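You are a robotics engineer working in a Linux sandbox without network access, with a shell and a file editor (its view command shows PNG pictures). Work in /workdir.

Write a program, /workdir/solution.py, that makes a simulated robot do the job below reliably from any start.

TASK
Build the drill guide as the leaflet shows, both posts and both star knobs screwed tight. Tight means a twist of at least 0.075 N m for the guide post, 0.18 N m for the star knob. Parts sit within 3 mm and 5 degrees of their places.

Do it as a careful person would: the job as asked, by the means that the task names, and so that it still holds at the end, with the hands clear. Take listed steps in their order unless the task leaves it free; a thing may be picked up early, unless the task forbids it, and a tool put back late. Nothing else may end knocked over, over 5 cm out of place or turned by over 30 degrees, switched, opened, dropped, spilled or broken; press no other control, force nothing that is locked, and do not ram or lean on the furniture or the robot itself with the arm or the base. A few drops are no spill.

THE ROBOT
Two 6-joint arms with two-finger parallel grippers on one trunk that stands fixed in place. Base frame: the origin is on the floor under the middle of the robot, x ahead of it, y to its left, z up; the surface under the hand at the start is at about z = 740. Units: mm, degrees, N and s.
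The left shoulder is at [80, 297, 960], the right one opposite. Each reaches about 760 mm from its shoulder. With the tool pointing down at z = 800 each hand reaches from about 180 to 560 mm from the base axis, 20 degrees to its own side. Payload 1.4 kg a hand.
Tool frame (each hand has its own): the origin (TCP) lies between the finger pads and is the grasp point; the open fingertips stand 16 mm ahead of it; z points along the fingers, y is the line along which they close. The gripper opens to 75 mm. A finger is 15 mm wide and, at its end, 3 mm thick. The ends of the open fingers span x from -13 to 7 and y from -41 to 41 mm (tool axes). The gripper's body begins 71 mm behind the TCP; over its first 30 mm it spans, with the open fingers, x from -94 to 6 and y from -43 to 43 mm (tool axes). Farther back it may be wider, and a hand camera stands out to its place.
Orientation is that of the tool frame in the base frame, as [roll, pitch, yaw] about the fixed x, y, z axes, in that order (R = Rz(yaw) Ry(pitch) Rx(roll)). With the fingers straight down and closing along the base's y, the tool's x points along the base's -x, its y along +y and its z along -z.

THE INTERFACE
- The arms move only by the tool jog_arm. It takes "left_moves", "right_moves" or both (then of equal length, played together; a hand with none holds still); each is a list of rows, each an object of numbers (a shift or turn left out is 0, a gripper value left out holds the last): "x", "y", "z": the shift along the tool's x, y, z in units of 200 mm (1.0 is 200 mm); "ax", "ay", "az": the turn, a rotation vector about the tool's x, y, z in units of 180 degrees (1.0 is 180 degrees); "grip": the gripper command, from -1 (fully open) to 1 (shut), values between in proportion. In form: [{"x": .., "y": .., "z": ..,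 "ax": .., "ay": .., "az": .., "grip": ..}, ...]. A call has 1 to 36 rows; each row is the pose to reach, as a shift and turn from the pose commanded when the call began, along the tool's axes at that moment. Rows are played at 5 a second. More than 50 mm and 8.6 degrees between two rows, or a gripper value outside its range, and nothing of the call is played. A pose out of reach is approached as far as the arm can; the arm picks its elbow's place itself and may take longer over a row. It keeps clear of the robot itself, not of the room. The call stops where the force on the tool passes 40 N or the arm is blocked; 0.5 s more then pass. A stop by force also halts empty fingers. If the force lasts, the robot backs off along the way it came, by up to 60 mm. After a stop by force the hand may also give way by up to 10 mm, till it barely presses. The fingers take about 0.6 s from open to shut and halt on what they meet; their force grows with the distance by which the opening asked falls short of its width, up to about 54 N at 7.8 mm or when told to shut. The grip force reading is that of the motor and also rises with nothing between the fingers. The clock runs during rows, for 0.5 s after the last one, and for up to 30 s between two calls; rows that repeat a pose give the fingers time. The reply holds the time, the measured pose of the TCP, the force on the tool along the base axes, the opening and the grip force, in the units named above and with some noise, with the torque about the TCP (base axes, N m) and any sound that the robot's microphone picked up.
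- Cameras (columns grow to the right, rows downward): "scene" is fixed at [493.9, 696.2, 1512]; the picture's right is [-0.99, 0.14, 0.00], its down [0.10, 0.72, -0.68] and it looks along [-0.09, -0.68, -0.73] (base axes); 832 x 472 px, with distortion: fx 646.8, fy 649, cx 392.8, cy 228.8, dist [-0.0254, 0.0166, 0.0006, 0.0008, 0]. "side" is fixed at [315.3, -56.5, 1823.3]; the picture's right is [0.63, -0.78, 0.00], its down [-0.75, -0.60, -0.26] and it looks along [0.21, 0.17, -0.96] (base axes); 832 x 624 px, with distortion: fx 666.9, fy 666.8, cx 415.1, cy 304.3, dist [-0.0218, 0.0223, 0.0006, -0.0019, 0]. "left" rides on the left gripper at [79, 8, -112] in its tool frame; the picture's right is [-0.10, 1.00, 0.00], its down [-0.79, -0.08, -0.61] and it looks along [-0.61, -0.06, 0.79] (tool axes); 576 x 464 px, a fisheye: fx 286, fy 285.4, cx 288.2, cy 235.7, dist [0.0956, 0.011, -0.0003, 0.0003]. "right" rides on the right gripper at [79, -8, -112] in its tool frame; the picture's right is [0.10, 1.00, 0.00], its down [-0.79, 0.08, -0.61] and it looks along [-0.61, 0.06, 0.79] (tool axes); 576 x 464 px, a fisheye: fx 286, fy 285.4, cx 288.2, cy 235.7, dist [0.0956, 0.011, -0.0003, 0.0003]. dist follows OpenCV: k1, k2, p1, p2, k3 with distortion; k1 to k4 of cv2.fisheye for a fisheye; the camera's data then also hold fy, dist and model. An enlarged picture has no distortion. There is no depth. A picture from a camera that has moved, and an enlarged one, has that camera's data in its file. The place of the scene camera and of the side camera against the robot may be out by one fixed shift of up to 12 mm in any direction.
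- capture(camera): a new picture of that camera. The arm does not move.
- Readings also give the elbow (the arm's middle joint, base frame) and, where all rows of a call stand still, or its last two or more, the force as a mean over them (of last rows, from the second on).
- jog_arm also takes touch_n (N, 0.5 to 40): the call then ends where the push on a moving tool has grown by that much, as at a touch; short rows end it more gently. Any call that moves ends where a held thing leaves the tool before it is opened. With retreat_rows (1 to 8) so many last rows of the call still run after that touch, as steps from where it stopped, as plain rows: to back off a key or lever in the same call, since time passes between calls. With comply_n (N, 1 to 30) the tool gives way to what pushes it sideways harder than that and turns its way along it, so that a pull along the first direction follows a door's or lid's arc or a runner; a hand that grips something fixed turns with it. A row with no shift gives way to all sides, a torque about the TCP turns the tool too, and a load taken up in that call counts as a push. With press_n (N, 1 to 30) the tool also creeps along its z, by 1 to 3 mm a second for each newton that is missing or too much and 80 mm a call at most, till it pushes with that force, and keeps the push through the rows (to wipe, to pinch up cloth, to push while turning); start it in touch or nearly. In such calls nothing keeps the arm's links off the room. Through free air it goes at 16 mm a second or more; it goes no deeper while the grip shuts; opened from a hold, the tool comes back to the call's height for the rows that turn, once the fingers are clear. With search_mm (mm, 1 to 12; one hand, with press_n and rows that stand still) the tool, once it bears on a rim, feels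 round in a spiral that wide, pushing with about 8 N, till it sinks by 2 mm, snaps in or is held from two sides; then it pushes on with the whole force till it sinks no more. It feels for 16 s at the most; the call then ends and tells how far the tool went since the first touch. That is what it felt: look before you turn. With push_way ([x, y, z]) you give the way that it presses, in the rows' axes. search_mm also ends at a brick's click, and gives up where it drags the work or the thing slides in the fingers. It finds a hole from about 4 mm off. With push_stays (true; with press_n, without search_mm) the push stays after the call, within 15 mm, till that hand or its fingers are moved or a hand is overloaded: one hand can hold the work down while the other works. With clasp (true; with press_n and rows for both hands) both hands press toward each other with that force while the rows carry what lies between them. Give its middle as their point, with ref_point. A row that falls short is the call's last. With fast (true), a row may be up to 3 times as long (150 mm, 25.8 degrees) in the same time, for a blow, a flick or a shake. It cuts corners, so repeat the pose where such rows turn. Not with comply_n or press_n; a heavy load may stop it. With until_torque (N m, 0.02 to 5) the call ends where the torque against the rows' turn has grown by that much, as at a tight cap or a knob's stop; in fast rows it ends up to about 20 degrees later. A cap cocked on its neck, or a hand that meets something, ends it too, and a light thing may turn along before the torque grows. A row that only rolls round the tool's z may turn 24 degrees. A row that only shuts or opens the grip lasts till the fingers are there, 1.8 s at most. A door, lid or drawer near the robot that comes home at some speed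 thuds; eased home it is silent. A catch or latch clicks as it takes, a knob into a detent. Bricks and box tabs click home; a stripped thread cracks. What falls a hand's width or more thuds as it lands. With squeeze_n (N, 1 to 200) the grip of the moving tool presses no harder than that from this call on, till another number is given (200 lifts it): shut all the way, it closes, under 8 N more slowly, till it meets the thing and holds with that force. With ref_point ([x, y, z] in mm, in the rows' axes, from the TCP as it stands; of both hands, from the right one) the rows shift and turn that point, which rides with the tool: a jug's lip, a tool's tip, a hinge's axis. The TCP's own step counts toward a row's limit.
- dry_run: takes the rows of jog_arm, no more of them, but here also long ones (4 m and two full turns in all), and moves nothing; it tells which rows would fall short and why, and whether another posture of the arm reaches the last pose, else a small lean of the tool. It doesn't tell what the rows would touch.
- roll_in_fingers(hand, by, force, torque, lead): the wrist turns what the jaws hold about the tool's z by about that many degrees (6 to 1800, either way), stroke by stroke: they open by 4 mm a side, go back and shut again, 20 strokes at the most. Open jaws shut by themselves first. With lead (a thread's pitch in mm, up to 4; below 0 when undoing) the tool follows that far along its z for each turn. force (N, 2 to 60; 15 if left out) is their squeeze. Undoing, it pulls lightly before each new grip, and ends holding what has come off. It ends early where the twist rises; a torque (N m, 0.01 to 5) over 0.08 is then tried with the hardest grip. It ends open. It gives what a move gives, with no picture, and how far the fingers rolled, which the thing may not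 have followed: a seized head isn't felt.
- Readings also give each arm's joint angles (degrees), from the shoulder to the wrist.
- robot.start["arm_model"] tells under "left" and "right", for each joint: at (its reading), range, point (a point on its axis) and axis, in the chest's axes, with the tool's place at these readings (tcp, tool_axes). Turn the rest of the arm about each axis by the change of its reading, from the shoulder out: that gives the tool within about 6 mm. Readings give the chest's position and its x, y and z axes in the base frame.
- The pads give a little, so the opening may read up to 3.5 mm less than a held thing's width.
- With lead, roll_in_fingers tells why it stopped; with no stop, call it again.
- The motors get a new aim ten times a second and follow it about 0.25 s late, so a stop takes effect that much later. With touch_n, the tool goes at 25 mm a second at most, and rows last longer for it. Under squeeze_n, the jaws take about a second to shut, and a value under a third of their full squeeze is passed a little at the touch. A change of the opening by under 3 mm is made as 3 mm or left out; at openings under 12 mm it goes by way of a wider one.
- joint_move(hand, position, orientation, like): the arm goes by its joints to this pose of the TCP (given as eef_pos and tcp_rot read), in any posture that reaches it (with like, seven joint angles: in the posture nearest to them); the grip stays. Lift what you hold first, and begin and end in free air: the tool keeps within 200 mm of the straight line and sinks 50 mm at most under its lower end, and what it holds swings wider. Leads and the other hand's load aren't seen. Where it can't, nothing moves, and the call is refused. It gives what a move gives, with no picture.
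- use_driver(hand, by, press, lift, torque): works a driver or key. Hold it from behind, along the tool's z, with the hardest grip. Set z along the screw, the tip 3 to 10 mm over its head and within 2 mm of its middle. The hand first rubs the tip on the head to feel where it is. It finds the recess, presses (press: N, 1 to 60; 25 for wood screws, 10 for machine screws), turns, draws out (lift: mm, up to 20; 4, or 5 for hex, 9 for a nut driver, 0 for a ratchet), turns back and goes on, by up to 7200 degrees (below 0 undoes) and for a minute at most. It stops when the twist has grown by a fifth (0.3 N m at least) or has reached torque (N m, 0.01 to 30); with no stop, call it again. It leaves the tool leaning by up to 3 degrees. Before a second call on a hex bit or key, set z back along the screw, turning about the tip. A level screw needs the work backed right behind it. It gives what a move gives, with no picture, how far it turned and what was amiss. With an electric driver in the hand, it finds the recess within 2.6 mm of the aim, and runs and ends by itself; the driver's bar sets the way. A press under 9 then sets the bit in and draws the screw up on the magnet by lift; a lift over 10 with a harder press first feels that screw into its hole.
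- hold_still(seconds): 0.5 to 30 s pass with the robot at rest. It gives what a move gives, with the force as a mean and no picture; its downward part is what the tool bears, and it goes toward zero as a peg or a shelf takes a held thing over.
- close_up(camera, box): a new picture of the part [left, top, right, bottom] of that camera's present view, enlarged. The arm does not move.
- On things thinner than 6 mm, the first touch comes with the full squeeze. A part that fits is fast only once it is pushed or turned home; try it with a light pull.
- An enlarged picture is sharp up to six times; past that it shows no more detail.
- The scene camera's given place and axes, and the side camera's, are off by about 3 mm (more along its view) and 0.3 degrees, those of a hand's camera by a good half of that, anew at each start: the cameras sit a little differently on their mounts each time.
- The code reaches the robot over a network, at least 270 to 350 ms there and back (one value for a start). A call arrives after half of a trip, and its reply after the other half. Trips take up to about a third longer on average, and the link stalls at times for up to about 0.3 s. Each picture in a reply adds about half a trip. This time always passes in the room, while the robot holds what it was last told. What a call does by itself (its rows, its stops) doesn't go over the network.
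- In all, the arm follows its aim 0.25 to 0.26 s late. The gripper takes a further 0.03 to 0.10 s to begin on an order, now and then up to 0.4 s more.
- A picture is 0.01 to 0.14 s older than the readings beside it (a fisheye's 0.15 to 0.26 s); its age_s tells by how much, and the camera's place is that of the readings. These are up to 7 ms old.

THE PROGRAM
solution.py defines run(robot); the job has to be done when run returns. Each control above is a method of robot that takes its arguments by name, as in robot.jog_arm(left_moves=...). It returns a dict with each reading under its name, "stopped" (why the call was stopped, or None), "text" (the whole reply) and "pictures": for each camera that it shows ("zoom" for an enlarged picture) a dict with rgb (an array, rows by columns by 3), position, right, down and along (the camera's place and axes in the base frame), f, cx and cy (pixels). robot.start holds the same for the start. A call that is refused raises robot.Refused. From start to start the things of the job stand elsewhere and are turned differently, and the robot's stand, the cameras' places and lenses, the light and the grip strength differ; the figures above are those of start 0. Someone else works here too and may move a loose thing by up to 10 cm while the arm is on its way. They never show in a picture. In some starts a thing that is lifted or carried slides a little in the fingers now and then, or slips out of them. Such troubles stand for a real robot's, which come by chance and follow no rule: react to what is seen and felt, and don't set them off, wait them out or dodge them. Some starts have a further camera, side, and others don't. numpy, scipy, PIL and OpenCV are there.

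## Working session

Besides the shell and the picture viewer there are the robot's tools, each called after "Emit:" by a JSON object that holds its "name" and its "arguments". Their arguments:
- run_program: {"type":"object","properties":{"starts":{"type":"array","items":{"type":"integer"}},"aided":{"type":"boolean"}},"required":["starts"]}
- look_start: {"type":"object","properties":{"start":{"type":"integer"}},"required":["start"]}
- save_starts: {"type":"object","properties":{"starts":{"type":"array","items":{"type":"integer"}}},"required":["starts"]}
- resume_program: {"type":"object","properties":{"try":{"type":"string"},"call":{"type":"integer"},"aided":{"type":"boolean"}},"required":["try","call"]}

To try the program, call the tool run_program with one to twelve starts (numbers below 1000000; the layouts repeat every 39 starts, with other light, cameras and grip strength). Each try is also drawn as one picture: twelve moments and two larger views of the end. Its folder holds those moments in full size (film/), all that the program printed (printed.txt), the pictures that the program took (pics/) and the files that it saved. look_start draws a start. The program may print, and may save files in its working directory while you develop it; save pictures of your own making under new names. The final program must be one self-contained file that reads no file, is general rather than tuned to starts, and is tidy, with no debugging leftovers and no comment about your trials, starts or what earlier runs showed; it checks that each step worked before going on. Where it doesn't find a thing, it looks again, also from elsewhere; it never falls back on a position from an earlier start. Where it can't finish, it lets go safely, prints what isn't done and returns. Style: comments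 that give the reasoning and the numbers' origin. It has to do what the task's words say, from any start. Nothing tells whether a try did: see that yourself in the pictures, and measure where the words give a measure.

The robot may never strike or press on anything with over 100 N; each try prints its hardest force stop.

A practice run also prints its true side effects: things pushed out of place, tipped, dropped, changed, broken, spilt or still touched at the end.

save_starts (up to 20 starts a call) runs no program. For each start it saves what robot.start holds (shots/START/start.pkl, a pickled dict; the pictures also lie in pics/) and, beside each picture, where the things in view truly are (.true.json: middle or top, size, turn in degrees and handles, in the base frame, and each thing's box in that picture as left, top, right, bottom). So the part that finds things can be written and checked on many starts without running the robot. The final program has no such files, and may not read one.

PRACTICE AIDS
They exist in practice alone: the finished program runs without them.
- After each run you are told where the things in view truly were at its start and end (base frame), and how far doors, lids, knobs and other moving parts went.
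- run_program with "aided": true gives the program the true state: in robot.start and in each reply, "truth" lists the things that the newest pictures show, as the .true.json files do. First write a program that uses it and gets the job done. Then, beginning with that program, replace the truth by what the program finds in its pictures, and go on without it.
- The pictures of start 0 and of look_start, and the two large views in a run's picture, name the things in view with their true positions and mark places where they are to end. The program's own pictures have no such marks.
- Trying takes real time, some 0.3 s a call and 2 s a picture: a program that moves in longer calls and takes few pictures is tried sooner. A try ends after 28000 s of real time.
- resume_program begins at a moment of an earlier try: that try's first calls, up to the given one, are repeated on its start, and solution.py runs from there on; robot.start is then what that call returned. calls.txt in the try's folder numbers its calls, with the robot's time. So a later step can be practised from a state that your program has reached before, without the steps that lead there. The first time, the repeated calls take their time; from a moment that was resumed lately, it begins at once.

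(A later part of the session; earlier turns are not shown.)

```bash
cd /workdir; cat src/f_job.py; cat src/c_motion.py
```

```text
# ---------------------------------------------------------------------------------------------
# The job
# ---------------------------------------------------------------------------------------------

POST_TOP = BOSS_TOP - POST_FOOT + POST_LENGTH
SHOULDER = BOSS_TOP - POST_FOOT + POST_SHOULDER
# The pitch in mm, the rise of the twist that ends a stroke in N m, and the squeeze in N. The task
# asks for 0.075 and 0.18 N m.
THREADS = {"post": (1.5, 0.1, 40), "knob": (1.0, 0.2, 24)}
# Here both hands reach the tops of both posts with the fingers nearly upright.
WORK_SPOT = np.array([360.0, 0.0])


class Job(Hands):
    def __init__(self, robot):
        super().__init__(robot)
        self.steps = []

    @staticmethod
    def leaflet(base):
        """The leaflet's steps, in their order. The play at a gate includes the chamfers."""
        both = (-POST_X, POST_X)
        return ([Place(base, "insert", 0, POCKET_FLOOR, [(16, 1.9)]), Place(base, "bush", 0, 9, [(29, 2.0)])]
                + [Place(base, "post", x, BOSS_TOP - POST_FOOT, [(BOSS_TOP, 1.7)], thread=4.8) for x in both]
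                + [Place(base, "seat", x, BOSS_TOP, [(POST_TOP, 4), (SHOULDER, 1.2)]) for x in both]
                + [Place(base, "spring", x, BOSS_TOP + 14, [(POST_TOP, 4), (SHOULDER, 2)]) for x in both]
                + [Place(base, "carriage", 0, 47, [(POST_TOP, 3.5), (SHOULDER, 1.5)], both, under=48),
                   Place(base, "yoke", 0, SHOULDER + 0.7, [(POST_TOP, 0.9)], both)]
                + [Place(base, "knob", x, SHOULDER + 16.7, [(POST_TOP, 1.0)], thread=6.3) for x in both])

    def persist(self, action, *arguments, tries=12):
        """Does a step, and begins it anew after a trouble; what was lost is sought first."""
        lost = None
        for left in reversed(range(tries)):
            try:
                if lost:
                    self.search(lost.kind, lost.near)
                return action(*arguments)
            except Failed as trouble:
                self.note("FAILED", trouble)  # DBG
                if not left:
                    raise
                print("Trying again:", trouble)
                lost = trouble if isinstance(trouble, Lost) else None

    def free_room(self, part, T, enough):
        """How far the part, in the pose T, would be from all other things."""
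        return clearance([(part.shape, T)], [(t.shape, t.pose) for t in self.things if t is not part], enough)

    def draw_base_near(self):
        """Sets the bare base square before the robot, where there is room round it."""
        if not self.of_kind("base"):
            self.search("base", WORK_SPOT)
        base = self.of_kind("base")[0]

        def cost(T):
            askew = np.arcsin(abs(T[0, 0])) / DEG
            return norm(T[:2, 3] - WORK_SPOT) + askew + 3 * (35 - self.free_room(base, T, 35))

        poses = [base.shape.resting(WORK_SPOT + (x, y), turn, 0) for x in range(-40, 61, 20)
                 for y in range(-60, 61, 20) for turn in (75, 90, 105)]
        T = min((T for T in poses if self.free_room(base, T, 35) > 15), key=cost, default=base.pose)
        self.note("spot", T[:2, 3], heading(T[:, 0]), cost(T), cost(base.pose))  # DBG
        for arm in self.arms:
            if arm.held:
                return self.set_down(arm, T @ spun(180 * (base.pose[:3, 0] @ T[:3, 0] < 0)))
        if cost(T) < cost(base.pose) - 25:
            self.carry(base, [T])

    def rearrange(self, part, plan):
        """Lays a part that can't be built in as it lies somewhere handier: upright if a hand can do
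        that, and else where the plan for it is best. The table leaves the hand about 85 degrees to
        swing through, so a part that is upside down is laid on its side first."""
        standing = {"post": (), "carriage": (), "spring": (0,), "bush": (0,)}.get(part.kind, (0, 10, 18))
        spots = []
        for arm in sorted(self.arms, key=lambda a: norm(a.shoulder - part.middle)):
            side = np.sign(arm.shoulder[1])
            points = [np.array([x, side * y]) for x in range(280, 521, 40) for y in range(160, 481, 40)]
            spot = max(points, key=lambda p: self.free_room(part, part.shape.resting(p, 0, 0), 150)
                       - norm(p - [420, side * 300]) / 4)
            spots.append((spot, heading(arm.shoulder[:2] - spot) + 90))

        def poses(tilt):
            found = [part.shape.resting(spot, azimuth + turn, tilt)
                     for spot, azimuth in spots for turn in range(0, 360, 45 if tilt else 360)]
            return [T for T in found if self.free_room(part, T, 12) > 10]

        def prospect(T):
            with self.belief.trial():
                part.put(None, T, np.zeros(6))
                return plan(part)[0]

        if lean(part.pose) > 135:
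            return self.carry(part, (T for tilt in (90, 100, 108) for T in poses(tilt)))
        return (self.carry(part, (T for tilt in standing for T in poses(tilt)))
                or lean(part.pose) > 45 and self.carry(part, sorted(poses(LYING[part.kind]), key=prospect, reverse=True)))

    def fetch(self, place):
        """Returns the arm that holds a part for the place, picking one up if need be."""
        for arm in self.arms:
            if arm.held:
                return arm
        grip = GRIPS[place.kind]

        @functools.cache
        def leaving(part, arm, *hold):
            return self.ease_of_putting(part, place, arm, grip.way(*hold))

        def plan(part):
            return self.plan(part, grip, self.takes(part, grip, True), functools.partial(leaving, part), place.turns)

        for relaid in range(4):
            if not self.loose(place.kind):
                self.search(place.kind, place.pose[:3, 3])
            parts = self.loose(place.kind)
            # One that hangs in the work, or has fallen and may lie across it, has to be dealt with first.
            parts = [part for part in parts if part.root is place.base or lean(part.pose) > 12] or parts
            (score, arm, way, _), part = max(((plan(part), part) for part in parts), key=lambda pair: pair[0][0])
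            arm and plan(part) and self.note("plan", *self.planned)  # DBG
            # A part is laid elsewhere once if the hold on it would be poor, and again if there is none. The
            # bush and the knobs fit too closely for a hand that slants as much as it must to take them lying.
            poor = -12 if part.lies and part.kind in ("bush", "knob") and relaid < 2 else -np.inf if relaid else -30
            if score > poor or relaid == 3 or not self.rearrange(part, plan):
                break
        if arm is None:
            if part.lies or not part.parent and part.kind != "carriage":
                self.nudge(part)
            raise Lost(part, "can't be brought to its place from where it seems to be")
        self.grasp(arm, part, grip, way)
        return arm

    def build_in(self, place):
        if place.part is None:
            arm = self.fetch(place)
            try:
                self.put(arm, place)
            except Slipped as slip:
                if norm((slip.near - place.pose[:3, 3])[:2]) > 30:
                    raise
                # It fell right over its place, and may have gone in.
                part = Thing(self.belief, place.kind, place.base, place.local @ shift(z=place.thread), np.zeros(6))
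                self.things = self.things + [part]
                self.release(arm)
                self.back_off(arm, part)
                place.base.doubt(3)
                self.confirm(place, part, [arm])
        if place.thread:
            self.screw(place, *THREADS[place.kind])
        place.done, self.attempts = True, []

    def build(self):
        self.persist(self.survey, tries=2)
        self.persist(self.draw_base_near, tries=5)
        self.steps = self.leaflet(self.of_kind("base")[0])
        for place in self.steps:
            self.note("=====", place.kind)  # DBG
            self.persist(self.build_in, place)

    def clear_away(self):
        """Puts back what a hand still holds, and takes both hands away."""
        for arm in self.arms:
            with contextlib.suppress(Failed):
                if arm.held:
                    self.put_back(arm)
            with contextlib.suppress(Failed):
                self.park(arm)


def run(robot):
    job = Job(robot)
    try:
        job.build()
    except Exception as trouble:    # whatever went wrong, the hands are to let go safely
        print("Stopped:", trouble)
    job.clear_away()
    undone = [place.kind for place in job.steps if not place.done] if job.steps else ["the whole guide"]
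    print("Not done: " + ", ".join(undone) if undone else "The drill guide is built.")


# ---------------------------------------------------------------------------------------------
# Moving and looking
# ---------------------------------------------------------------------------------------------

class Failed(Exception):
    """A step that could not be done, or did not work."""


class Blocked(Failed):
    """A hand has no way to a pose; it has not moved."""


class Lost(Failed):
    """A thing is not where it was."""

    def __init__(self, thing, how="is no longer where it was"):
        super().__init__("the %s %s" % (thing.kind, how))
        self.kind, self.near = thing.kind, thing.middle
        thing.proof = 0.0


class Slipped(Lost):
    """A part has left the fingers."""


class Arm(Limb):
    """An arm with its hand: what it can reach, the room it takes up, and what it holds."""

    def __init__(self, belief, side, start):
        super().__init__(belief, side, start)
        self.aim = self.read        # the reading that the present command is expected to give
        self.held = None
        self.grip = self.source = None      # how it is held, and the pose that it was taken from

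    def as_read(self, T, exact=False):
        """What the readings show when the tool is truly at T. If exact, the motor also goes through
        its backlash; with nothing to correct it rests in the middle, where its jitter does no harm."""
        read = T
        for _ in range(4 if exact else 2):      # each round leaves about a tenth of the miss
            effect = self.effects_at(read)
            read = T @ inv(step(effect @ self.errors))
        turn = self.swing_for(read) - self.swing - self.behind
        if exact and abs(turn) > 0.03 * DEG:
            read = read @ step(effect[:, 0] * np.sign(turn) * self.BACKLASH)
        return read

    def posture(self, T, spare=4):
        """Joint angles for the true pose T with that many degrees to spare at each limit, or None."""
        q = self.solve(self.as_read(T))
        if q is None or (np.abs(q - self.limits.mean(1)) > np.ptp(self.limits, axis=1) / 2 - spare * DEG).any():
            return None
        return q if self.bend(q) > self.LEAST_BEND + 2 * spare * DEG else None

    def pose_at(self, q):
        return self.forward(q)[0] @ step(self.effects(q) @ self.errors)

    def solids(self, q=None, gap=None):
        """The shapes of fingers, gripper, camera, wrist and forearm, each with its pose."""
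        T, q = (self.pose, self.q) if q is None else (self.pose_at(q), q)
        gap = self.gap if gap is None else gap
        _, axes, points = self.forward(q)
        roll = q[5] * (self.axes[5] @ self.tool[:3, 2]) / DEG
        along = unit(points[3] - points[2])
        return [(SHAPES["finger+"], T @ shift(y=gap / 2)), (SHAPES["finger-"], T @ shift(y=-gap / 2)),
                (SHAPES["gripper"], T), (SHAPES["camera"], T),
                (SHAPES["wrist"], T @ shift(x=-44) @ spun(-roll) @ shift(x=44)),
                (SHAPES["forearm"], pose(np.c_[axes[2], cross(along, axes[2]), along], points[2]))]


class Cell:
    """The robot, and the things that it knows of."""

    def __init__(self, robot):
        self.robot = robot
        self.belief = Belief()
        self.arms = [Arm(self.belief, side, robot.start) for side in ("left", "right")]
        self.fixtures = [(SHAPES["trunk"], chest_pose(robot.start))]
        self.fixtures += [(SHAPES["foot"], shift(*arm.shoulder)) for arm in self.arms]
        self.things = []
        self.random = np.random.default_rng(0)

    def other(self, arm):
        return self.arms[arm is self.arms[0]]

    def call(self, name, **arguments):
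        try:
            reply = getattr(self.robot, name)(**arguments)
        except self.robot.Refused as refusal:
            raise Failed("%s was refused: %s" % (name, refusal)) from refusal
        if "left_eef_pos" in reply:
            for arm in self.arms:
                arm.take(reply)
        return reply

    def of_kind(self, kind):
        return [thing for thing in self.things if thing.kind == kind]

    def family(self, thing):
        """The thing, what it stands in, and all else that stands in that."""
        return [t for t in self.things if t.root is thing.root]

    def forget(self, thing):
        self.things = [t for t in self.things if t is not thing]
        self.belief.forget(thing)

    def lose(self, thing, how, trouble=Lost):
        """Forgets a thing that may lie anyhow now, and returns the trouble to raise for it."""
        lost = trouble(thing, how)
        self.forget(thing)
        return lost

    # Moving ----------------------------------------------------------------------------------

    def jog(self, arm, aims, gap=None, pace=1.0, rest=1, free=True, **options):
        """Plays a path of poses, as they are read. Returns why it was stopped, or None."""
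        grip = {} if gap is None else {"grip": float(np.clip(1 - gap / 37.5, -1, 1))}
        aims = list(aims)
        while aims:
            # A call has 36 rows at the most, and a rotation vector tells of less than half a turn.
            path = [arm.aim]
            while aims and len(path) + rest <= 36 and norm(difference(arm.aim, path[-1])[3:]) < 168 * DEG:
                change = difference(path[-1], aims[0])
                n = int(max(norm(change[:3]) / 46, norm(change[3:]) / (8.4 * DEG)) / pace) + 1
                path.append(moved(path[-1], change / n) if n > 1 else aims.pop(0))
            rows = []
            for aim in path[1:] + path[-1:] * (0 if aims else rest):
                change = inv(arm.aim) @ aim
                numbers = np.r_[change[:3, 3] / 200, rotvec(change) / np.pi].tolist()
                rows.append(dict(zip(("x", "y", "z", "ax", "ay", "az"), numbers), **grip))
            swing = arm.swing
            reply = self.call("jog_arm", **{arm.side + "_moves": rows}, **options)
            arm.jolt(arm.swing - swing)
            arm.aim = path[-1]
            if reply["stopped"] or "press_n" in options:
                arm.aim = arm.read
            if arm.held and (arm.gap < 3 or "left the tool" in (reply["stopped"] or "")):
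                part, arm.held = arm.held, None
                raise self.lose(part, "slipped out of the fingers", Slipped)
            if reply["stopped"]:
                return reply["stopped"]
        if free:
            # Part of a miss is the joints' friction, which stays; part is chance, which doesn't.
            miss = difference(arm.aim, arm.read)
            arm.aim = moved(arm.aim, miss * (0.6 if norm(miss[:3]) < 2.5 else 1))
        return None

    def move(self, arm, T, **options):
        """A straight move to the true pose T."""
        if self.jog(arm, [arm.as_read(T, exact=True)], **options):
            raise Failed("the %s hand met something" % arm.side)

    def settle(self, arm, T, within=0.7, point=(0, 0, 0), tries=6, **options):
        """Goes to T and corrects until that point of the tool is so near its place sideways, and
        twice that in height: each move ends about 0.7 mm off, by chance. Corrections add up, so it
        gives up where something holds the hand back with more than the joints' usual friction."""
        for tried in range(tries):
            miss = apply(arm.pose, point) - apply(T, point)
            if tried and arm.force @ unit(miss) > 10:
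                self.note("  HELD BACK", miss, arm.force)  # DBG
                break
            if norm(miss[:2]) < within and abs(miss[2]) < 2 * within and norm(difference(T, arm.pose)[3:]) < within * DEG:
                break
            self.move(arm, T, **options)

    def set_gap(self, arm, gap, **options):
        self.jog(arm, [arm.aim], gap, free=False, **options)

    def room(self, arm, q, gap=None, enough=40.0, close=(), alone=False, without=None):
        """How far the arm, in posture q, and what it holds keep from the things, the table, the
        trunk and, unless alone, the other arm. If things are named as close, the fingers and what they hold
        may touch these and the table. One thing may be left out altogether."""
        solids = arm.solids(q, gap)
        front, body = solids[:2], solids[2:]
        if arm.held:
            front.append((arm.held.shape, body[0][1] @ arm.held.local))
        # The other arm is given 20 mm more, since the robot's own guard stops short of it.
        least = clearance(front + body, [] if alone else self.other(arm).solids(), enough + 20) - 20
        least = clearance(front + body, self.fixtures, least)
        for shape, T in body if close else front + body:
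            least = min(least, (shape.skin @ T[2, :3]).min() + T[2, 3] - TABLE)
        things = [thing for thing in self.things if thing not in (arm.held, without)]
        least = clearance(body, [(thing.shape, thing.pose) for thing in things], least)
        return clearance(front, [(thing.shape, thing.pose) for thing in things if thing not in close], least)

    def route(self, arm, nodes, gap, margin):
        """The shortest chain of the postures from the first to the second that keeps the margin from
        everything, each with the length of its leg; None if there is none."""
        rooms = np.array([self.room(arm, q, gap) for q in nodes])
        nodes = np.array([q for i, q in enumerate(nodes) if i < 2 or rooms[i] > min(margin, *rooms[:2])])
        places = np.array([arm.forward(q)[0][:3, 3] for q in nodes])
        # A turn of the wrist sweeps the camera, some 150 mm from the fingers.
        lengths = norm(places[:, None] - places) + 150 * norm(nodes[:, None, 3:] - nodes[:, 3:]) + 1

        @functools.cache
        def is_free(i, j):
            done = 0.0
            while done < lengths[i, j]:
                q = nodes[i] + (nodes[j] - nodes[i]) * done / lengths[i, j]
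                # Near both ends there may be no more room than the ends themselves have.
                need = min(margin, *(rooms[:2] - 2 + 0.1 * norm(places[:2] - arm.forward(q)[0][:3, 3])))
                spare = self.room(arm, q, gap, margin + 35) - need
                if spare < 0:
                    return False
                done += spare + 6
            return True

        costs = lengths + 40
        for _ in range(250):
            before = dijkstra(costs, indices=0, return_predecessors=True)[1]
            if before[1] < 0:
                break
            chain = [1]
            while chain[0]:
                chain.insert(0, before[chain[0]])
            legs = list(zip(chain, chain[1:]))
            blocked = next((leg for leg in legs if not is_free(*leg)), None)
            if blocked is None:
                return [(nodes[j], lengths[i, j]) for i, j in legs]
            costs[blocked] = costs[blocked[::-1]] = 0
        return None

    def travel(self, arm, goal, gap=None, persist=True):
        """Goes to the true pose goal by a way that keeps clear of everything. It tries points over
        and behind both ends first and, if it is to persist, random postures near them after that."""
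        end = arm.posture(goal, 2)
        if end is None or self.room(arm, end, gap) < 0:
            raise Blocked("the %s hand can't get there" % arm.side)
        ends, vias = [arm.q, end], []
        for T, rise, back in itertools.product((arm.pose, goal), (0, 40, 90, 150, 220), (0, 60, 150)):
            home = unit((arm.shoulder - T[:3, 3]) * [1, 1, 0])
            vias.append(arm.posture(shift(*(rise * UP + back * home)) @ T) if rise or back else None)
        for azimuth, far in itertools.product(np.array([-50, -20, 10, 40]) * np.sign(arm.shoulder[1]), (300, 450)):
            point = apply(spun(azimuth), [far, 0, 0]) + [*arm.shoulder[:2], 1060]
            vias.append(arm.posture(tool_pose(point, azimuth, 25)))
        for margin in (18, 14, 10, 7) if persist else (18,):
            chain = self.route(arm, ends + [q for q in vias if q is not None], max(gap or 0, arm.gap), margin)
            if chain:
                break
            vias += [arm.posture(arm.pose_at(q + self.random.normal(0, size * DEG, 6)))
                     for q in ends for size in (4, 8, 16, 25) * 4]
        else:
            raise Blocked("no free way for the %s hand" % arm.side)
        aims, start = [], arm.q
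        for q, length in chain:
            aims += [arm.forward(between)[0] for between in np.linspace(start, q, int(length / 45) + 2)[1:]]
            start = q
        self.note("travel", arm.side, len(chain), len(aims), goal[:3, 3], margin)  # DBG
        stopped = self.jog(arm, aims, gap)
        if stopped:
            raise Failed("the %s hand was stopped on its way: %s" % (arm.side, stopped))

    # Looking ---------------------------------------------------------------------------------

    def blockers(self, arm, thing):
        """What may hide the thing from this arm's camera."""
        return (arm.solids()[:3] + self.other(arm).solids() + self.fixtures
                + [(other.shape, other.pose) for other in self.things if other is not thing])

    def picture(self, arm, points=None, border=12.0):
        """A view from the hand's camera; enlarged round the points, if they fill only a part of it."""
        # A picture is a little older than the readings, and the arm may still be settling.
        self.belief.loosen(arm, np.r_[np.zeros(len(arm.ERRORS) - 6), spread(0.15, 0.15, 0.03, 0.03)])
        box = None
        if points is not None:
            points = apply(inv(arm.camera.pose), points)
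            pixels = arm.lens.project(points)
            size = np.array([arm.lens.width, arm.lens.height])
            low, high = pixels.min(0).clip(0, size), pixels.max(0).clip(0, size)
            # Enlargements are sharp up to six times, which is a box of 96 pixels.
            side = int(max(96, (high - low).max() + 2 * border * arm.lens.f[0] / norm(points).min()))
            if side < 380:
                corner = np.clip((low + high - side) / 2, 0, size - side).astype(int)
                box = np.r_[corner, corner + side].tolist()
        if box:
            picture = self.call("close_up", camera=arm.side, box=box)["pictures"]["zoom"]
        else:
            picture = self.call("capture", camera=arm.side)["pictures"][arm.side]
        return View(picture, arm)

    def fit(self, view, things, least=0.4, doubts=()):
        """Corrects the places of the things by a view; returns those that were found in it. What is
        not where it was believed is sought again as if it had gone as far as each of the doubts."""
        found = []
        for thing in things:
            # A hand sees what it holds from so near that a right match gets 0.55 and more; but so does
            # a post that has slid lengthwise. The other hand sees it too poorly to move it far.
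            own = thing.parent is view.arm
            best, after = max(least, 0.5 * own), None
            for doubt in (0,) if thing.parent is self.other(view.arm) else (0, *doubts):
                with self.belief.trial():
                    if doubt:
                        thing.doubt(doubt)
                    fit = Fit(view, thing, functools.partial(self.blockers, view.arm, thing)).run()
                    share = fit.count and fit.colour_share()  # DBG
                    good = (fit.support > max(best, least + 0.1 * bool(doubt)) and fit.surprise < 7
                            and fit.count > 14 and fit.colour_share() > 0.25)
                    fit.count and self.note("  fit", view.arm.side, thing.kind, "sup %.2f n %d sur %.1f col %.2f" % (fit.support, fit.count, fit.surprise, share), ("DOUBT%d" % doubt if doubt else "") + str(good).replace("True", "ok" if doubt else "True"))  # DBG
                    if good:
                        fit.keep()
                        thing.support, thing.proof = fit.support, max(thing.proof, fit.support)
                        thing.eye = view.arm.camera.pose[:3, 3]
                        best, after = fit.support + 0.07, self.belief.saved()
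                if own and best < 0.75:
                    continue
                # If something else of the same piece has been found, the piece has not moved.
                if after or fit.count < 40 or any(t.root is thing.root for t in found):
                    break
            if after:
                self.belief.restore(after)
                found.append(thing)
            else:
                thing.support, thing.proof = fit.support, thing.proof * np.exp(-fit.count / 120)
            thing.missed = not after and fit.count > 100
        self.draw(view, things, found)  # DBG
        return found

    def look(self, arm, things, around=None, border=12.0, doubts=()):
        """Looks at the things, or at these points of them, and returns those that were found."""
        if around is None:
            around = np.vstack([apply(thing.pose, thing.shape.skin) for thing in things])
        return self.fit(self.picture(arm, around, border), things, doubts=doubts)

    def calibrate(self, arm):
        """Finds the camera's true place on the hand from the outline of the open fingers."""
        fingers = [Thing(self.belief, kind, arm, shift(y=side * arm.gap / 2), spread(0.25, 0.25, 0.2, 0.2))
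                   for kind, side in (("finger+", 1), ("finger-", -1))]
        view = self.picture(arm, np.vstack([apply(f.pose, [(0, 0, 16), (0, 10, -15), (0, -10, -15)])
                                            for f in fingers]), 5)
        for finger in fingers:
            before = self.belief.saved()
            fit = Fit(view, finger, list).run()
            if fit.support > 0.4:
                fit.keep()
            else:
                self.belief.restore(before)
            self.note("  finger", fit.support, fit.surprise, difference(arm.mount, arm.camera.local) * [1, 1, 1, 57, 57, 57])  # DBG
```

```bash
cd /workdir; cat src/e_hands.py | head -c 29800
```

```text
# ---------------------------------------------------------------------------------------------
# Taking parts and putting them in place
# ---------------------------------------------------------------------------------------------

TILTS = (0, 10, 20, 28, 36, 44, 52, 60)
ALL_ROUND = range(0, 360, 10)
ACROSS = [a + b for a in (0, 180) for b in range(-50, 51, 10)]      # fingers clear of the two posts
PUSH = 45.0     # mm that a fallen part is pushed: enough for an open finger and some room beside it
CREEP = 3.3     # mm that a press of 6 N or more goes through free air in each row but the first


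class Grip:
    """How a kind of part is held: its width between the pads, how high over its foot the fingers
    end, the squeeze, the hand's best tilt, and the ways that it may point in the part's frame.
    A part that has fallen over is held at one of the waists, which are heights over its foot."""

    def __init__(self, width, low, squeeze, waists, tilt=10, azimuths=ALL_ROUND, lobes=0, flat=0):
        self.width, self.low, self.squeeze, self.waists = width, low, squeeze, waists
        self.tilt, self.azimuths = tilt, azimuths
        # Six-sided things: how much wider they are over their corners, and an azimuth that meets two
        # flats. Taken at another, they turn in the fingers.
        self.lobes, self.flat = lobes, flat
        self.opening = min(width + lobes + 14, 75)

    def holds(self, gap):
        """Whether fingers that stopped at this gap are on the part. The pads give by up to 3.5 mm."""
        return self.width - 4 < gap < self.width + self.lobes + 2

    def way(self, azimuth, tilt, height=None, short=0):
        """The tool's pose in the part's frame. The fingers may stop some mm short of the hold."""
        c, s = np.cos(tilt * DEG), np.sin(tilt * DEG)
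        if height is None and self.low is None:     # a post: its top is to stay 13 mm from the gripper
            height = POST_LENGTH - 46 / c - TIP[2] * c
        elif height is None:    # the fingertip's lowest corner is 4 mm beyond TIP and 6 mm aside
            height = self.low + 4 * c + 6 * s
        return tool_pose(UP * height, azimuth, tilt) @ shift(z=-TIP[2] - short)

    def off_flat(self, azimuth):
        """How far the part will turn in fingers that close on it at this azimuth."""
        return ((azimuth - self.flat + 30) % 60 - 30) * bool(self.lobes)

    def fallen_holds(self, shape, T):
        """The holds on a part that lies: from above, nearly level, and clear of the table."""
        tips = [(x, side * (self.opening / 2 + y), 16) for x in (-6, 6) for y in (0, 2.6) for side in (-1, 1)]
        for azimuth, tilt, height in itertools.product(self.azimuths, range(-180, 180, 6), self.waists):
            tool = T @ self.way(azimuth, tilt, height)
            if tool[2, 2] < -0.55 and abs(tool[2, 1]) < 0.52:
                short = max(int(np.ceil((apply(tool, tips)[:, 2].min() - TABLE - 1.2) / tool[2, 2])), 0)
                # The pads still have to reach beyond the part's axis.
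                if (4 - short) * abs(np.sin(tilt * DEG)) + 6 * abs(np.cos(tilt * DEG)) > 2.5 and short < 7:
                    half = (self.width + self.lobes) / 2 + 1.5
                    fingers = [(SHAPES["finger" + sign], tool @ shift(0, y, -short)) for sign, y in (("+", half), ("-", -half))]
                    if clearance(fingers, [(shape, T)], 1) > 0.3:
                        yield azimuth, tilt, height, short

    def choices(self, part, putting):
        """The cost, and the arguments for way(), of each hold on the part; cheapest first. The hand's
        tilt counts as it will be when the part is put in, or else as it is when it is taken."""
        T = part.pose
        holds = itertools.product(self.azimuths, TILTS, [None], [0]) if lean(T) < 12 else self.fallen_holds(part.shape, T)
        costs = []
        for hold in holds:
            tool = T @ self.way(*hold)
            tilt = (hold[1] - self.tilt) / 12 if putting or lean(T) < 12 else (180 - lean(tool)) / 25
            costs.append((tilt ** 2 + (self.off_flat(hold[0]) / 7) ** 2 + (tool[2, 1] / 0.2) ** 2, hold))
        return sorted(costs, key=lambda pair: pair[0])


# At a tilt of 10 degrees a push from below goes through the wrist's axes. At other tilts the soft
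# wrist gives way, and the part is carried sideways. Seats and springs want more tilt: with it the
# hand can take them farther down their posts.
GRIPS = {
    "base": Grip(57.7, 10.2, 54, [], 8, ACROSS),    # by the rim round its pocket
    "insert": Grip(44, 13.5, 35, [12, 18]), "bush": Grip(18.8, 22.5, 40, [25]),
    "post": Grip(12, None, 45, [90]), "seat": Grip(26, 2.5, 25, [7], 30), "spring": Grip(19.4, 28, 18, [32], 20),
    "carriage": Grip(10, 85.5, 54, [94], 15, lobes=1.5, flat=30),     # by its shank
    "yoke": Grip(71.7, 3, 40, [8], 10, ACROSS),
    "knob": Grip(25.5, 7, 35, [13], lobes=4),
}
# To move it about on the table, a fallen carriage is held by its chuck, and a post by either end too.
SHIFTING_GRIPS = dict(GRIPS, carriage=Grip(34, 28, 54, [28]), post=Grip(12, None, 54, [30, 85, 135]))


class Place:
    """Where a part belongs, in the frame of the base. Coming down, the part has to pass narrow gates:
    each is the height of a rim in the work, and the play that the part has there. They stand at
    each x in mouths, and meet the part at under above its foot. A threaded part stands short of
    home by thread until it is screwed."""

    def __init__(self, base, kind, x, z, gates, mouths=None, under=0.0, thread=0.0):
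        self.base, self.kind, self.local = base, kind, shift(x, 0, z)
        self.under, self.thread = under, thread
        self.gates = [(level - z - under, play) for level, play in gates]
        self.entry = self.gates[0][0]
        self.mouths = [shift(m, 0, gates[0][0]) for m in mouths or [x]]
        self.turns = (0, 180) if mouths else ALL_ROUND
        self.falls = kind in ("seat", "spring")     # it is let go on its post, and slides home
        # The height down to which the hand has to be able to follow the part, at least.
        self.followed = self.entry - 45 if self.falls else 35 * (kind == "carriage")
        self.part, self.tries, self.stuck, self.done = None, 0, 0, False

    @property
    def pose(self):
        return self.base.pose @ self.local

    def watched(self):
        """For each mouth, the corners of the space round it."""
        corners = list(itertools.product((-13, 13), (-13, 13), (-10, 22)))
        return [apply(self.base.pose @ mouth, corners) for mouth in self.mouths]

    def miss(self, part):
        """How far the part is from here: mm sideways, mm above, and degrees of lean."""
        T = inv(self.pose) @ part.pose
        return norm(T[:2, 3]), T[2, 3], lean(T)


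class Hands(Finder):
    def __init__(self, robot):
        super().__init__(robot)
        self.attempts = []      # the tool's poses for the grasps tried so far in this step

    # Planning --------------------------------------------------------------------------------

    def ease(self, arm, poses, gap, close):
        """How well the arm can work at all these poses: 0 with 14 mm of room, a straight wrist and
        a bent elbow. With the elbow nearly straight, its play puts the hand 5 mm off, unseen."""
        if any(apply(poses[0], SHAPES[name].skin)[:, 2].min() < TABLE + 2 for name in ("camera", "gripper")):
            return -np.inf
        postures = list(itertools.takewhile(lambda q: q is not None, map(arm.posture, poses)))
        if len(postures) < len(poses):
            return -np.inf
        room = min(self.room(arm, q, gap, 14, close, alone=True) for q in postures)
        if room < 2:
            return -np.inf
        q = postures[0]
        cramped = any(arm.posture(T, 8) is None for T in poses)
        stretched = max(4.5 - min(arm.bend(q) for q in postures) / (10 * DEG), 0)
        return 6 * np.log(room / 14) - 1.5 * abs(q[5]) - 2 * abs(q[4] - np.pi / 2) - 2 * cramped - stretched ** 2

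    def ease_of_taking(self, arm, part, gap, T):
        """For the tool at the pose T. Within about 30 mm and 30 degrees of a try that failed, it may fail too."""
        close = [part, part.parent] + self.of_kind("rest") * (part.kind == "carriage")
        alike = sum(np.exp(-(separation(T, tried) / 30) ** 2) for tried in self.attempts)
        return self.ease(arm, [T, self.stand_off(part, T), shift(z=35) @ T], gap, close) - 5 * alike

    def touched(self, part, place):
        """What the fingers and the part come close to at the place: all of the work but the far post."""
        return [part] + [t for t in self.family(place.base)
                         if t.kind != "post" or abs(t.local[0, 3] - place.local[0, 3]) < 70]

    def ease_of_putting(self, part, place, arm, way):
        """For the tool at that pose in the frame of the place."""
        poses = [shift(z=height) @ place.pose @ way for height in (place.entry + 22, place.followed)]
        return self.ease(arm, poses, GRIPS[part.kind].opening, self.touched(part, place))

    def takes(self, part, grip, putting):
        """The grip's choices on the part as it is now, and how well an arm can take it by each."""
        T = part.pose
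        return grip.choices(part, putting), functools.cache(
            lambda arm, *hold: self.ease_of_taking(arm, part, grip.opening, T @ grip.way(*hold)))

    def plan(self, part, grip, takes, leaving, turns):
        """How best to take the part and leave it with one of these turns about its own axis: the score,
        the arm, the tool's pose in the part's frame, and the turn. Leaving rates an arm and a hold."""
        best, (choices, taking) = (-np.inf, None, None, None), takes
        for arm in sorted(self.arms, key=lambda a: norm(a.shoulder - part.middle)):
            for cost, (azimuth, *others) in choices:
                if -cost - 1 < best[0] or cost > 50:
                    break
                score = taking(arm, azimuth, *others) - cost
                if score > best[0]:
                    aligned = azimuth - grip.off_flat(azimuth)
                    ease, turn = max((leaving(arm, (aligned + turn) % 360, *others), turn) for turn in turns)
                    if score + ease > best[0]:
                        best = score + ease, arm, grip.way(azimuth, *others), turn
                        hold = azimuth, *others  # DBG
            if best[0] > -8:
                break
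        self.planned = best[1] and (part.kind, best[1].side, best[0], hold)  # DBG
        return best

    # Taking and setting down -----------------------------------------------------------------

    @staticmethod
    def way_out(part, T):
        """Tall things are come at and left along the fingers, as their tops are in the way above."""
        tall = part.kind in ("post", "spring") or (part.kind == "seat" and part.root.kind == "base")
        return -T[:3, 2] if tall else UP

    def stand_off(self, part, T):
        """Where the hand first looks at the part, before it goes to T. In a new posture it may be 12 mm
        off, so the fingertips stay above the top of a post."""
        far = 80 if part.kind == "post" and T[2, 2] < -0.9 else 50
        return shift(*(far * self.way_out(part, T))) @ T

    def back_off(self, arm, part, distance=30):
        self.move(arm, shift(*(distance * self.way_out(part, arm.pose))) @ arm.pose, pace=0.3)

    def check_hold(self, arm):
        """Measures anew how the part lies in the fingers, where it may have slid. False if it can't be seen."""
        part = arm.held
        part.doubt(1.5)
        view = self.picture(arm, apply(part.pose, part.shape.skin), 20)

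        def support(slide):
            with self.belief.trial():
                part.local = part.local @ shift(z=-slide)
                part.doubt(2 * bool(slide))
                return (part.support if self.fit(view, [part]) else 0) - 0.06 * bool(slide)

        # A post that has slid lengthwise still fits well where it was, so other heights are tried.
        if part.kind == "post" and lean(part.pose) < 45 and support(0) < 0.66:
            slide = max(range(-24, 41, 8), key=support)
            self.note("  SLID", slide)  # DBG
            part.local = part.local @ shift(z=-slide)
            part.doubt(2 * bool(slide))
        return bool(self.fit(view, [part], doubts=(4, 12)))

    def release(self, arm):
        arm.held = None
        self.set_gap(arm, arm.grip.opening, rest=2)

    def close_in(self, arm, part, way, gap):
        """Brings the tool to that pose in the part's frame, and looks at the part on the way."""
        planned = part.pose @ way
        self.attempts.append(planned)
        self.park(self.other(arm))
        self.travel(arm, self.stand_off(part, planned), gap)
        # It, or something beside it, may have been moved while the hand was on its way.
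        part.loosen(spread(1 if part.parent else 3, 0, 0, 2 * bool(part.shape.period)))
        seen = self.scan(arm, Fallen(part.kind, part.middle, 60) if part.lies else None)
        plain = part in seen and part.support > SURE    # enlarged, a spring's outline is ragged
        if not self.look(arm, [part], border=25, doubts=(6,)) and (part.missed or not plain):
            raise Lost(part)
        if separation(planned, part.pose @ way) > 30 or self.ease_of_taking(arm, part, gap, part.pose @ way) == -np.inf:
            raise Failed("things have moved round the %s" % part.kind)
        for height, within, pace in ((20, 1.2, 0.5), (0, 0.8, 0.3)):
            self.settle(arm, shift(*(height * self.way_out(part, planned))) @ part.pose @ way, within, pace=pace)
            if not self.look(arm, [part], doubts=(2,)) and part.missed:
                self.back_off(arm, part, 50 - height)
                raise Lost(part)
        self.settle(arm, part.pose @ way, 1.5, pace=0.3)

    def grasp(self, arm, part, grip, way):
        """Takes the part with the tool at that pose in the part's frame, and lifts it clear."""
        self.close_in(arm, part, way, grip.opening)
        self.tell(part)  # DBG
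        self.note("at grasp", difference(part.pose @ way, arm.pose) * [1, 1, 1, 57, 57, 57], arm.force, "err", arm.pose[:3, 3] - arm.read[:3, 3])  # DBG
        self.set_gap(arm, 0, squeeze_n=grip.squeeze)
        self.note("closed", arm.gap, self.reply[arm.side + "_gripper_force"], arm.force)  # DBG
        if not grip.holds(arm.gap):
            self.set_gap(arm, grip.opening)
            self.back_off(arm, part, 50)
            raise Lost(part, "did not come between the fingers")
        out, start = part.pose[:3, 2] if part.parent else UP, part.middle
        part.hand_over(arm)
        arm.held, arm.grip, arm.source = part, grip, part.pose
        self.belief.loosen(part, spread(0.8, 0.5, 0.7, 2 * bool(part.shape.period)))
        # A post stands 28 mm deep in the rack. It may slide in the fingers, so its rise is measured.
        for _ in range(3):
            if (rise := (part.middle - start) @ out) < 35:
                self.move(arm, shift(*((48 - rise) * out)) @ arm.pose, pace=0.3, rest=2)
                self.check_hold(arm)
        self.note("lifted", arm.gap, arm.force, difference(inv(way), part.local) * [1, 1, 1, 57, 57, 57])  # DBG
        self.tell(part)  # DBG

    def lower(self, arm, goal, force=6):
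        """Creeps down to the true pose goal, or until the hand pushes with that force."""
        for _ in range(5):
            before = arm.read
            path = arm.as_read(goal)[:3, 3] - before[:3, 3]
            depth = min(-path[2], 60)
            self.jog(arm, [arm.aim], rest=max(round(depth / CREEP), 1), press_n=force,
                     push_way=(unit(path) @ before[:3, :3]).tolist())
            self.note("  lower", depth, difference(before, arm.read) * [1, 1, 1, 57, 57, 57], arm.force)  # DBG
            gone = before[2, 3] - arm.read[2, 3]
            if gone < 15 or -path[2] - gone < 12:
                break

    def set_down(self, arm, T):
        """Leaves the held part in the pose T, on the table or on what it was taken from."""
        part = arm.held
        self.travel(arm, shift(z=32) @ T @ inv(part.local))
        self.check_hold(arm)
        self.settle(arm, shift(z=32) @ T @ inv(part.local), pace=0.3, tries=2)
        self.lower(arm, shift(z=-10) @ T @ inv(part.local))
        self.release(arm)
        stable = LYING.get(part.kind, 0) * (lean(T) > 45)
        if 5 < abs(lean(T) - stable) < 40 and part.shape.period != 180:     # let go at a slant, it tips
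            T = part.shape.resting(apply(T, part.shape.bounds[0]), heading(T[:, 2]) + 90, stable)
        part.put(None, T, np.zeros(6))
        part.loosen(spread(4, 0.1, 0.05, 3 * bool(part.shape.period)) if lean(T) < 25 else spread(6, 1, 1.5, 8))
        self.back_off(arm, part, 50)
        if not self.look(arm, [part], border=25, doubts=(8,)):
            raise Lost(part)
        self.tell(part)  # DBG

    def put_back(self, arm):
        """Puts the held part back where it came from, or else sets it down right below the hand."""
        part = arm.held
        try:
            self.set_down(arm, arm.source)
        except Failed:
            if not arm.held:
                raise
            self.lower(arm, shift(z=TABLE - arm.pose[2, 3]) @ arm.pose)
            self.release(arm)
            part.hand_over(None)
            self.back_off(arm, part, 50)
            raise self.lose(part, "had to be set down anyhow") from None

    def carry(self, part, poses):
        """Takes the part to the first of the poses on the table that a hand can bring it to, turned
        about its own axis in any way that leaves it the same. False if there is none."""
        grip, two_sided = SHIFTING_GRIPS[part.kind], part.shape.period == 180
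        takes = self.takes(part, grip, False)
        for T in poses:
            @functools.cache
            def leaving(arm, *hold):
                tool = T @ grip.way(*hold)      # a round part can be turned so that the fingers open level
                level = two_sided or abs(tool[2, 1]) < 0.15
                return self.ease_of_taking(arm, part, grip.opening, tool) if level else -np.inf

            _, arm, way, turn = self.plan(part, grip, takes, leaving, (0, 180) if two_sided else ALL_ROUND)
            if arm:
                self.note("relay", *self.planned, "to", T[:3, 3], "%.0f" % lean(T))  # DBG
                self.grasp(arm, part, grip, way)
                self.set_down(arm, T @ spun(turn))
                return True
        return False

    def pushes(self, part):
        """The ways that a part is free to go, each with a rating and a point to push at: its middle, or near
        either end of a post. It is to get room round it, and to come nearer to where a hand works best."""
        others = np.vstack([apply(t.pose, t.shape.skin) for t in self.things if t is not part])
        others = others[others[:, 2] > part.bottom + 3]     # not what it lies on
        points = [part.middle + run * part.pose[:3, 2] for run in ((-65, 0, 65) if part.kind == "post" else (0,))]
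        least = self.free_room(part, shift(z=2) @ part.pose, 1) - 0.5
        for way, point in itertools.product([spun(azimuth)[:3, 0] for azimuth in range(0, 360, 15)], points):
            if all(self.free_room(part, shift(*(far * way + 2 * UP)) @ part.pose, 2) > least for far in (8, 20, PUSH)):
                x, y, _ = end = point + PUSH * way
                gain = np.hypot(point[0] - 400, abs(point[1]) - 250) - np.hypot(x - 400, abs(y) - 250)
                yield min(norm((others - end)[:, :2]).min(), 70) / 3 + gain / 8, way, point

    def nudge(self, part):
        """Round parts roll until they meet something, and then leave no room for a finger at that side.
        Such a part is pushed to a freer place with shut fingers, if there is a way."""
        options = []
        for (rating, way, point), arm, turn, tilt in itertools.product(
                self.pushes(part), self.arms, (-80, -40, 0, 40, 80), (10, 30, 50)):
            # The fingers begin just behind the part, 3.5 mm or more over what it lies on.
            height = max(part.bottom + 3.5 + 6 * np.sin(tilt * DEG), point[2] - 3)
            T = tool_pose((*point[:2], height), heading(point - arm.shoulder) + turn, tilt) @ shift(z=-16)
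            while clearance([(SHAPES["finger+"], T), (SHAPES["finger-"], T)], [(part.shape, part.pose)], 4) < 3:
                T = shift(*(-2 * way)) @ T
            ease = self.ease_of_taking(arm, part, 0, T)
            if ease > -np.inf:
                options.append((rating + ease + self.ease(arm, [shift(*(PUSH * way)) @ T], 0, [part]), arm, T, way))
        score, arm, T, way = max(options, key=lambda option: option[0], default=(-np.inf, None, None, None))
        if score > -np.inf:
            self.note("nudge", part.kind, arm.side, score, way, T[:3, 3], lean(T))  # DBG
            self.close_in(arm, part, inv(part.pose) @ T, 0)
            self.jog(arm, [arm.as_read(shift(*(PUSH * way)) @ arm.pose)], pace=0.15, touch_n=15)
            self.move(arm, shift(*(50 * UP - 4 * way)) @ arm.pose, pace=0.3)
            raise self.lose(part, "had to be pushed to a freer place")

    # Putting ---------------------------------------------------------------------------------

    def guides(self, place):
        """The parts of the work that show best where the place is."""
        kinds = ("base", "post", "yoke") if place.mouths[0][2, 3] > POST_LENGTH else ("base", "insert")
        return [t for t in self.family(place.base) if t.kind in kinds]

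    def put(self, arm, place):
        """Brings the held part over its place, lines it up by both hands' cameras, lowers it and lets go."""
        part, base, helper, guides = arm.held, place.base, self.other(arm), self.guides(place)
        # After a try that failed, the hand comes from a somewhat other side.
        ease, turn = max((self.ease_of_putting(part, place, arm, spun(turn) @ inv(part.local))
                          + self.random.normal(0, min(place.tries, 1)), turn) for turn in place.turns)
        place.tries += 1
        if ease == -np.inf:
            self.put_back(arm)
            raise Failed("the %s lay too badly in the fingers" % part.kind)

        def target():
            """If the part keeps landing on the rim, the pictures err to one side; so the next tries are
            1 mm back, ahead, to the left and to the right, as the hand points."""
            way = -unit(arm.pose[:3, 0] * [1, 1, 0])
            ahead, left = ((0, 0), (0, 0), (-1, 0), (1, 0), (0, 1), (0, -1))[place.stuck % 6]
            return shift(*(ahead * way + left * cross(UP, way))) @ place.pose @ spun(turn)

        def goal(height):
            return shift(z=height) @ target() @ inv(part.local)

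        def tell(tag):  # DBG
            T = inv(place.pose @ spun(turn)) @ part.pose  # DBG
            self.note("  " + tag, T[:3, 3], rotvec(T) / DEG, "F", arm.force, "gap", arm.gap)  # DBG

        def aside():
            """The worst sideways miss of the part at the mouths."""
            T = inv(target()) @ part.pose
            ends = np.array([(mouth[0, 3] - place.local[0, 3], 0, place.under) for mouth in place.mouths])
            return norm((apply(T, ends) - ends)[:, :2]).max()

        def above():
            return place.miss(part)[1]

        def overview(looking):
            """Whether the work was seen."""
            found = [t for eye in looking for t in self.look(eye, guides + [part], border=20, doubts=(4, 12))]
            return any(t in guides for t in found)

        def line_up(gate, play):
            self.settle(arm, goal(gate + 9), 1.5, apply(part.local, place.under * UP), pace=0.3)
            if gate == place.entry:
                for eye, points in itertools.product(eyes, place.watched()):
                    self.look(eye, guides + [part], points, 20, (3,))
            tell("seen")  # DBG
            # A joint that reverses sticks for a while and bends the path. So every correction is
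            # made on the way down, and the hand goes up again if the last one is not enough.
            for height in (6, 3.8, 2.4, 1.2, 9, 6, 3.8, 2.4, 1.2):
                self.move(arm, goal(gate + height), pace=0.3)
                self.note("    step", height, "%.2f %.2f" % (aside(), above() - gate))  # DBG
                if above() < gate + 3.5 and aside() < play / 2:
                    break
            tell("hover")  # DBG

        self.travel(arm, goal(place.entry + 22))
        if not self.check_hold(arm):
            if place.tries > 2:
                self.put_back(arm)
            raise Failed("the %s can't be made out in the fingers" % part.kind)
        base.doubt(1)
        eyes, seen = [arm], overview([arm])
        postures = [arm.posture(goal(h), -10) for h in (place.entry, max(place.entry - 100, 0))]
        at_work = [solid for q in postures if q is not None for solid in arm.solids(q)]
        if self.watch_from_aside(helper, np.vstack(place.watched()), guides + [part], at_work):
            eyes.append(helper)
            seen |= overview([helper])
        if not seen:
            raise Lost(base)
        lowest = place.thread
        if place.followed:
            # The hand can follow only until the top of a post nears the gripper.
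            lowest, close = place.gates[-1][0] - 6, self.touched(part, place)
            while lowest > 0 and (q := arm.posture(goal(lowest - 2), 2)) is not None and self.room(arm, q, None, 10, close) > 7:
                lowest -= 2
        deepest = lowest - 8 * (lowest <= place.thread)     # a part that is taken home is pressed there
        gates = list(place.gates)
        for attempt in itertools.count():
            gate, play = gates[0]
            line_up(gate, play)
            self.lower(arm, goal(gates[1][0] + 14 if gates[1:] else deepest))
            tell("down")  # DBG
            if gates[1:] and above() < gate - 8:
                gates, place.stuck = gates[1:], 0
                continue
            if place.falls and not gates[1:]:
                # If it has caught on the post's shoulder, it tips in once it is free.
                self.note("  CAUGHT" if above() > gate - 4 else "  passed")  # DBG
                if above() > gate - 4:
                    self.move(arm, shift(z=2) @ arm.pose, pace=0.3)
                break
            base.doubt(1 + aside() / 2)
            part.doubt(1)
            seen = overview(eyes)
            tell("checked")  # DBG
            if (seen and not gates[1:] and above() < max(gate - 5, (gate + lowest) / 2)
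                    and aside() < 4 and place.miss(part)[2] < 4):
                if above() > lowest + 3:
                    # It is in, and rubs: the hand goes to where the part now points, and pushes harder.
                    # What is still short of home after that slides there once it is let go.
                    self.note("  RUBS", above())  # DBG
                    self.move(arm, goal(above()), pace=0.3)
                    self.lower(arm, goal(deepest), 10)
                    tell("pushed")  # DBG
                break
            self.note("  STUCK", above())  # DBG
            astray = aside() > 4
            place.stuck += 1
            if not seen or astray or attempt > 7:
                self.move(arm, shift(z=max(place.entry + 22 - above(), 0)) @ arm.pose, pace=0.3)
                raise Failed("the %s would not go in" % part.kind) if seen else Lost(base)
            self.move(arm, shift(z=max(gate + 12 - above(), 0)) @ arm.pose, pace=0.3)
            base.doubt(0.7)
            part.doubt(0.7)
        self.release(arm)
        part.put(base, place.local @ shift(z=place.thread) @ spun(turn), np.zeros(6))
        base.doubt(1)
        self.back_off(arm, part)
        self.confirm(place, part, eyes)

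    def confirm(self, place, part, eyes):
        """Looks whether the part that was let go has settled in its place, or hangs at a gate."""
        poses = [part.local] + [shift(z=gate - place.thread) @ part.local for gate, _ in place.gates if gate > 15]
        sigma, guides = spread(0.7, 1.5, 1.5, 2 * bool(part.shape.period)), self.guides(place)
        points = np.vstack([apply(place.base.pose @ T, part.shape.skin) for T in poses[:1] + poses[-1:]])

        def is_seen(eyes):
            views, supports = [self.picture(eye, points, 25) for eye in eyes], []
            for view in views:
                self.fit(view, guides, doubts=(4,))
            for T in poses:
                with self.belief.trial():
                    part.put(place.base, T, sigma)
                    supports.append(sum(part.support for view in views if self.fit(view, [part])))
            if any(supports):
                part.put(place.base, poses[np.argmax(supports)], sigma)
                for view in views:
                    self.fit(view, [part])
            self.note("released", supports, np.array(place.miss(part)), self.true(part))  # DBG
            return any(supports)

        def is_home():
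            off, above, tilt = place.miss(part)
            return off < 3 and above < place.thread + 3 and tilt < 6

        seen = is_seen(eyes)
        if not (seen and is_home()):    # a view from above may deceive, so another is taken from the side
            line = part.middle - eyes[0].camera.pose[:3, 3]
            seen |= any(is_seen([arm]) for arm in self.from_aside(points, guides + [part], line))
        if not seen:
            raise self.lose(part, "is not in its place")
        if not is_home():
            raise Failed("the %s has not settled in its place" % part.kind)
        place.part, part.fitted = part, True

    # Screwing --------------------------------------------------------------------------------

    def sweep(self, arm, place):
    
```

```bash
cd /workdir; cat src/e_hands.py | tail -c +29801
```

```text
    """The best strokes round the part's axis: their score, tilt, first azimuth and length."""
        part, grip, best = place.part, GRIPS[place.kind], (0, 0, 0, 0)
        close = [part] + [t for t in self.family(place.base) if t.kind == "yoke"]
        for tilt in TILTS[:5]:
            poses = [shift(*place.pose[:3, 3]) @ grip.way(a, tilt) for a in ALL_ROUND]
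            postures = [arm.posture(T) for T in poses]
            free = [q is not None and arm.posture(self.stand_off(part, T)) is not None and arm.bend(q) > 35 * DEG
                    and self.room(arm, q, grip.opening, 16, close, True, part) > 15 for T, q in zip(poses, postures)]
            for i in np.flatnonzero(free):
                n = 0
                while n < 16 and free[i - n - 1]:
                    n += 1
                roll = abs(postures[i - n // 2][5])
                best = max(best, (10 * n - 2.5 * abs(tilt - 10) - 10 * roll, tilt, 10 * i, 10 * n))
        return best

    def screw(self, place, pitch, tight, squeeze):
        """Turns the part clockwise, stroke by stroke, until it is home and the fingers slip on it."""
        part, grip = place.part, GRIPS[place.kind]
        (_, tilt, first, span), arm = max(((self.sweep(arm, place), arm) for arm in self.arms), key=lambda s: s[0])
        self.note("sweep", arm.side, tilt, first, span)  # DBG
        if span < 30:
            raise Failed("no room to turn the %s" % part.kind)
        helper, guides = self.other(arm), [t for t in self.family(place.base) if t.kind in ("base", "yoke")]

        def way(turned):
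            return shift(*place.pose[:2, 3], part.pose[2, 3]) @ grip.way(first - turned, tilt)

        def arc(start, end):
            return [arm.as_read(way(a)) for a in np.linspace(start, end, 2 + int(abs(end - start) / 7.9))[1:]]

        def stroke(length, **options):
            """Grips, turns, lets go and goes back. Returns how far it turned before a stop, or None."""
            place.base.doubt(1.2)
            self.belief.loosen(part, spread(0.05, 0.4, 0.1, 30 * bool(part.shape.period)))
            if not self.look(arm, guides + [part], doubts=(5,)):
                self.back_off(arm, part)
                raise Lost(place.base)
            self.settle(arm, way(0), 1.2, TIP, pace=0.5)
            self.set_gap(arm, 0, squeeze_n=squeeze, rest=0)
            if not grip.holds(arm.gap):
                self.set_gap(arm, grip.opening)
                self.back_off(arm, part)
                raise Failed("the fingers did not close on the %s" % part.kind)
            before = arm.pose
            stopped = self.jog(arm, arc(0, length), rest=0, press_n=8, push_way=(-arm.read[2, :3]).tolist(), **options)
            turned = -difference(before, arm.pose)[5] / DEG
            self.note("stroke", squeeze, "%.0f" % turned, bool(stopped), self.reply[arm.side + "_wrist_torque"][2], "dz %.1f" % (arm.pose[2, 3] - before[2, 3]), "gap", arm.gap, "left %.2f" % place.miss(part)[1], self.true(part), self.true(place.base))  # DBG
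            self.jog(arm, [arm.aim] + arc(turned, 0), grip.opening, rest=0)
            part.local = part.local @ shift(z=-np.clip(place.miss(part)[1], 0, pitch * turned / 360)) @ spun(-turned)
            return turned if stopped else None

        def is_home():
            """Twice the twist may also stop the hand early in the thread, so the height is measured anew."""
            self.belief.loosen(part, spread(0, 1.5, 0, 0))
            for eye in eyes:
                self.look(eye, guides + [part], foot, 20, (4,))
            self.note("  home?", place.miss(part)[1], part.support)  # DBG
            return place.miss(part)[1] < 2

        self.park(helper)
        self.travel(arm, self.stand_off(part, way(0)), grip.opening)
        at_work = [solid for a in np.linspace(0, span, 7) for solid in arm.solids(arm.posture(way(a), -10))]
        foot = apply(place.pose, list(itertools.product((-16, 16), (-16, 16), (-5, 25))))
        eyes = [arm] + [helper] * self.watch_from_aside(helper, foot, guides + [part], at_work)
        stops = 0
        for _ in range(int(1.5 * place.thread / pitch * 360 / span) + 5):
            turned = stroke(span, until_torque=tight)
            stops = 0 if turned is None else stops + 1 if turned < 45 else 1
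            if stops >= 2 and is_home():
                break
        else:
            if not is_home():
                self.back_off(arm, part)
                raise Failed("the %s does not go down its thread" % part.kind)
        # The torque reading is too rough to trust alone. Fingers that slip at this squeeze give
        # about twice the twist that is asked, and the thread bears much more.
        for _ in range(2):
            stroke(min(span, 65 if grip.lobes else 40))
        self.back_off(arm, part)
        self.note("screwed", np.array(place.miss(part)), self.true(part))  # DBG
```

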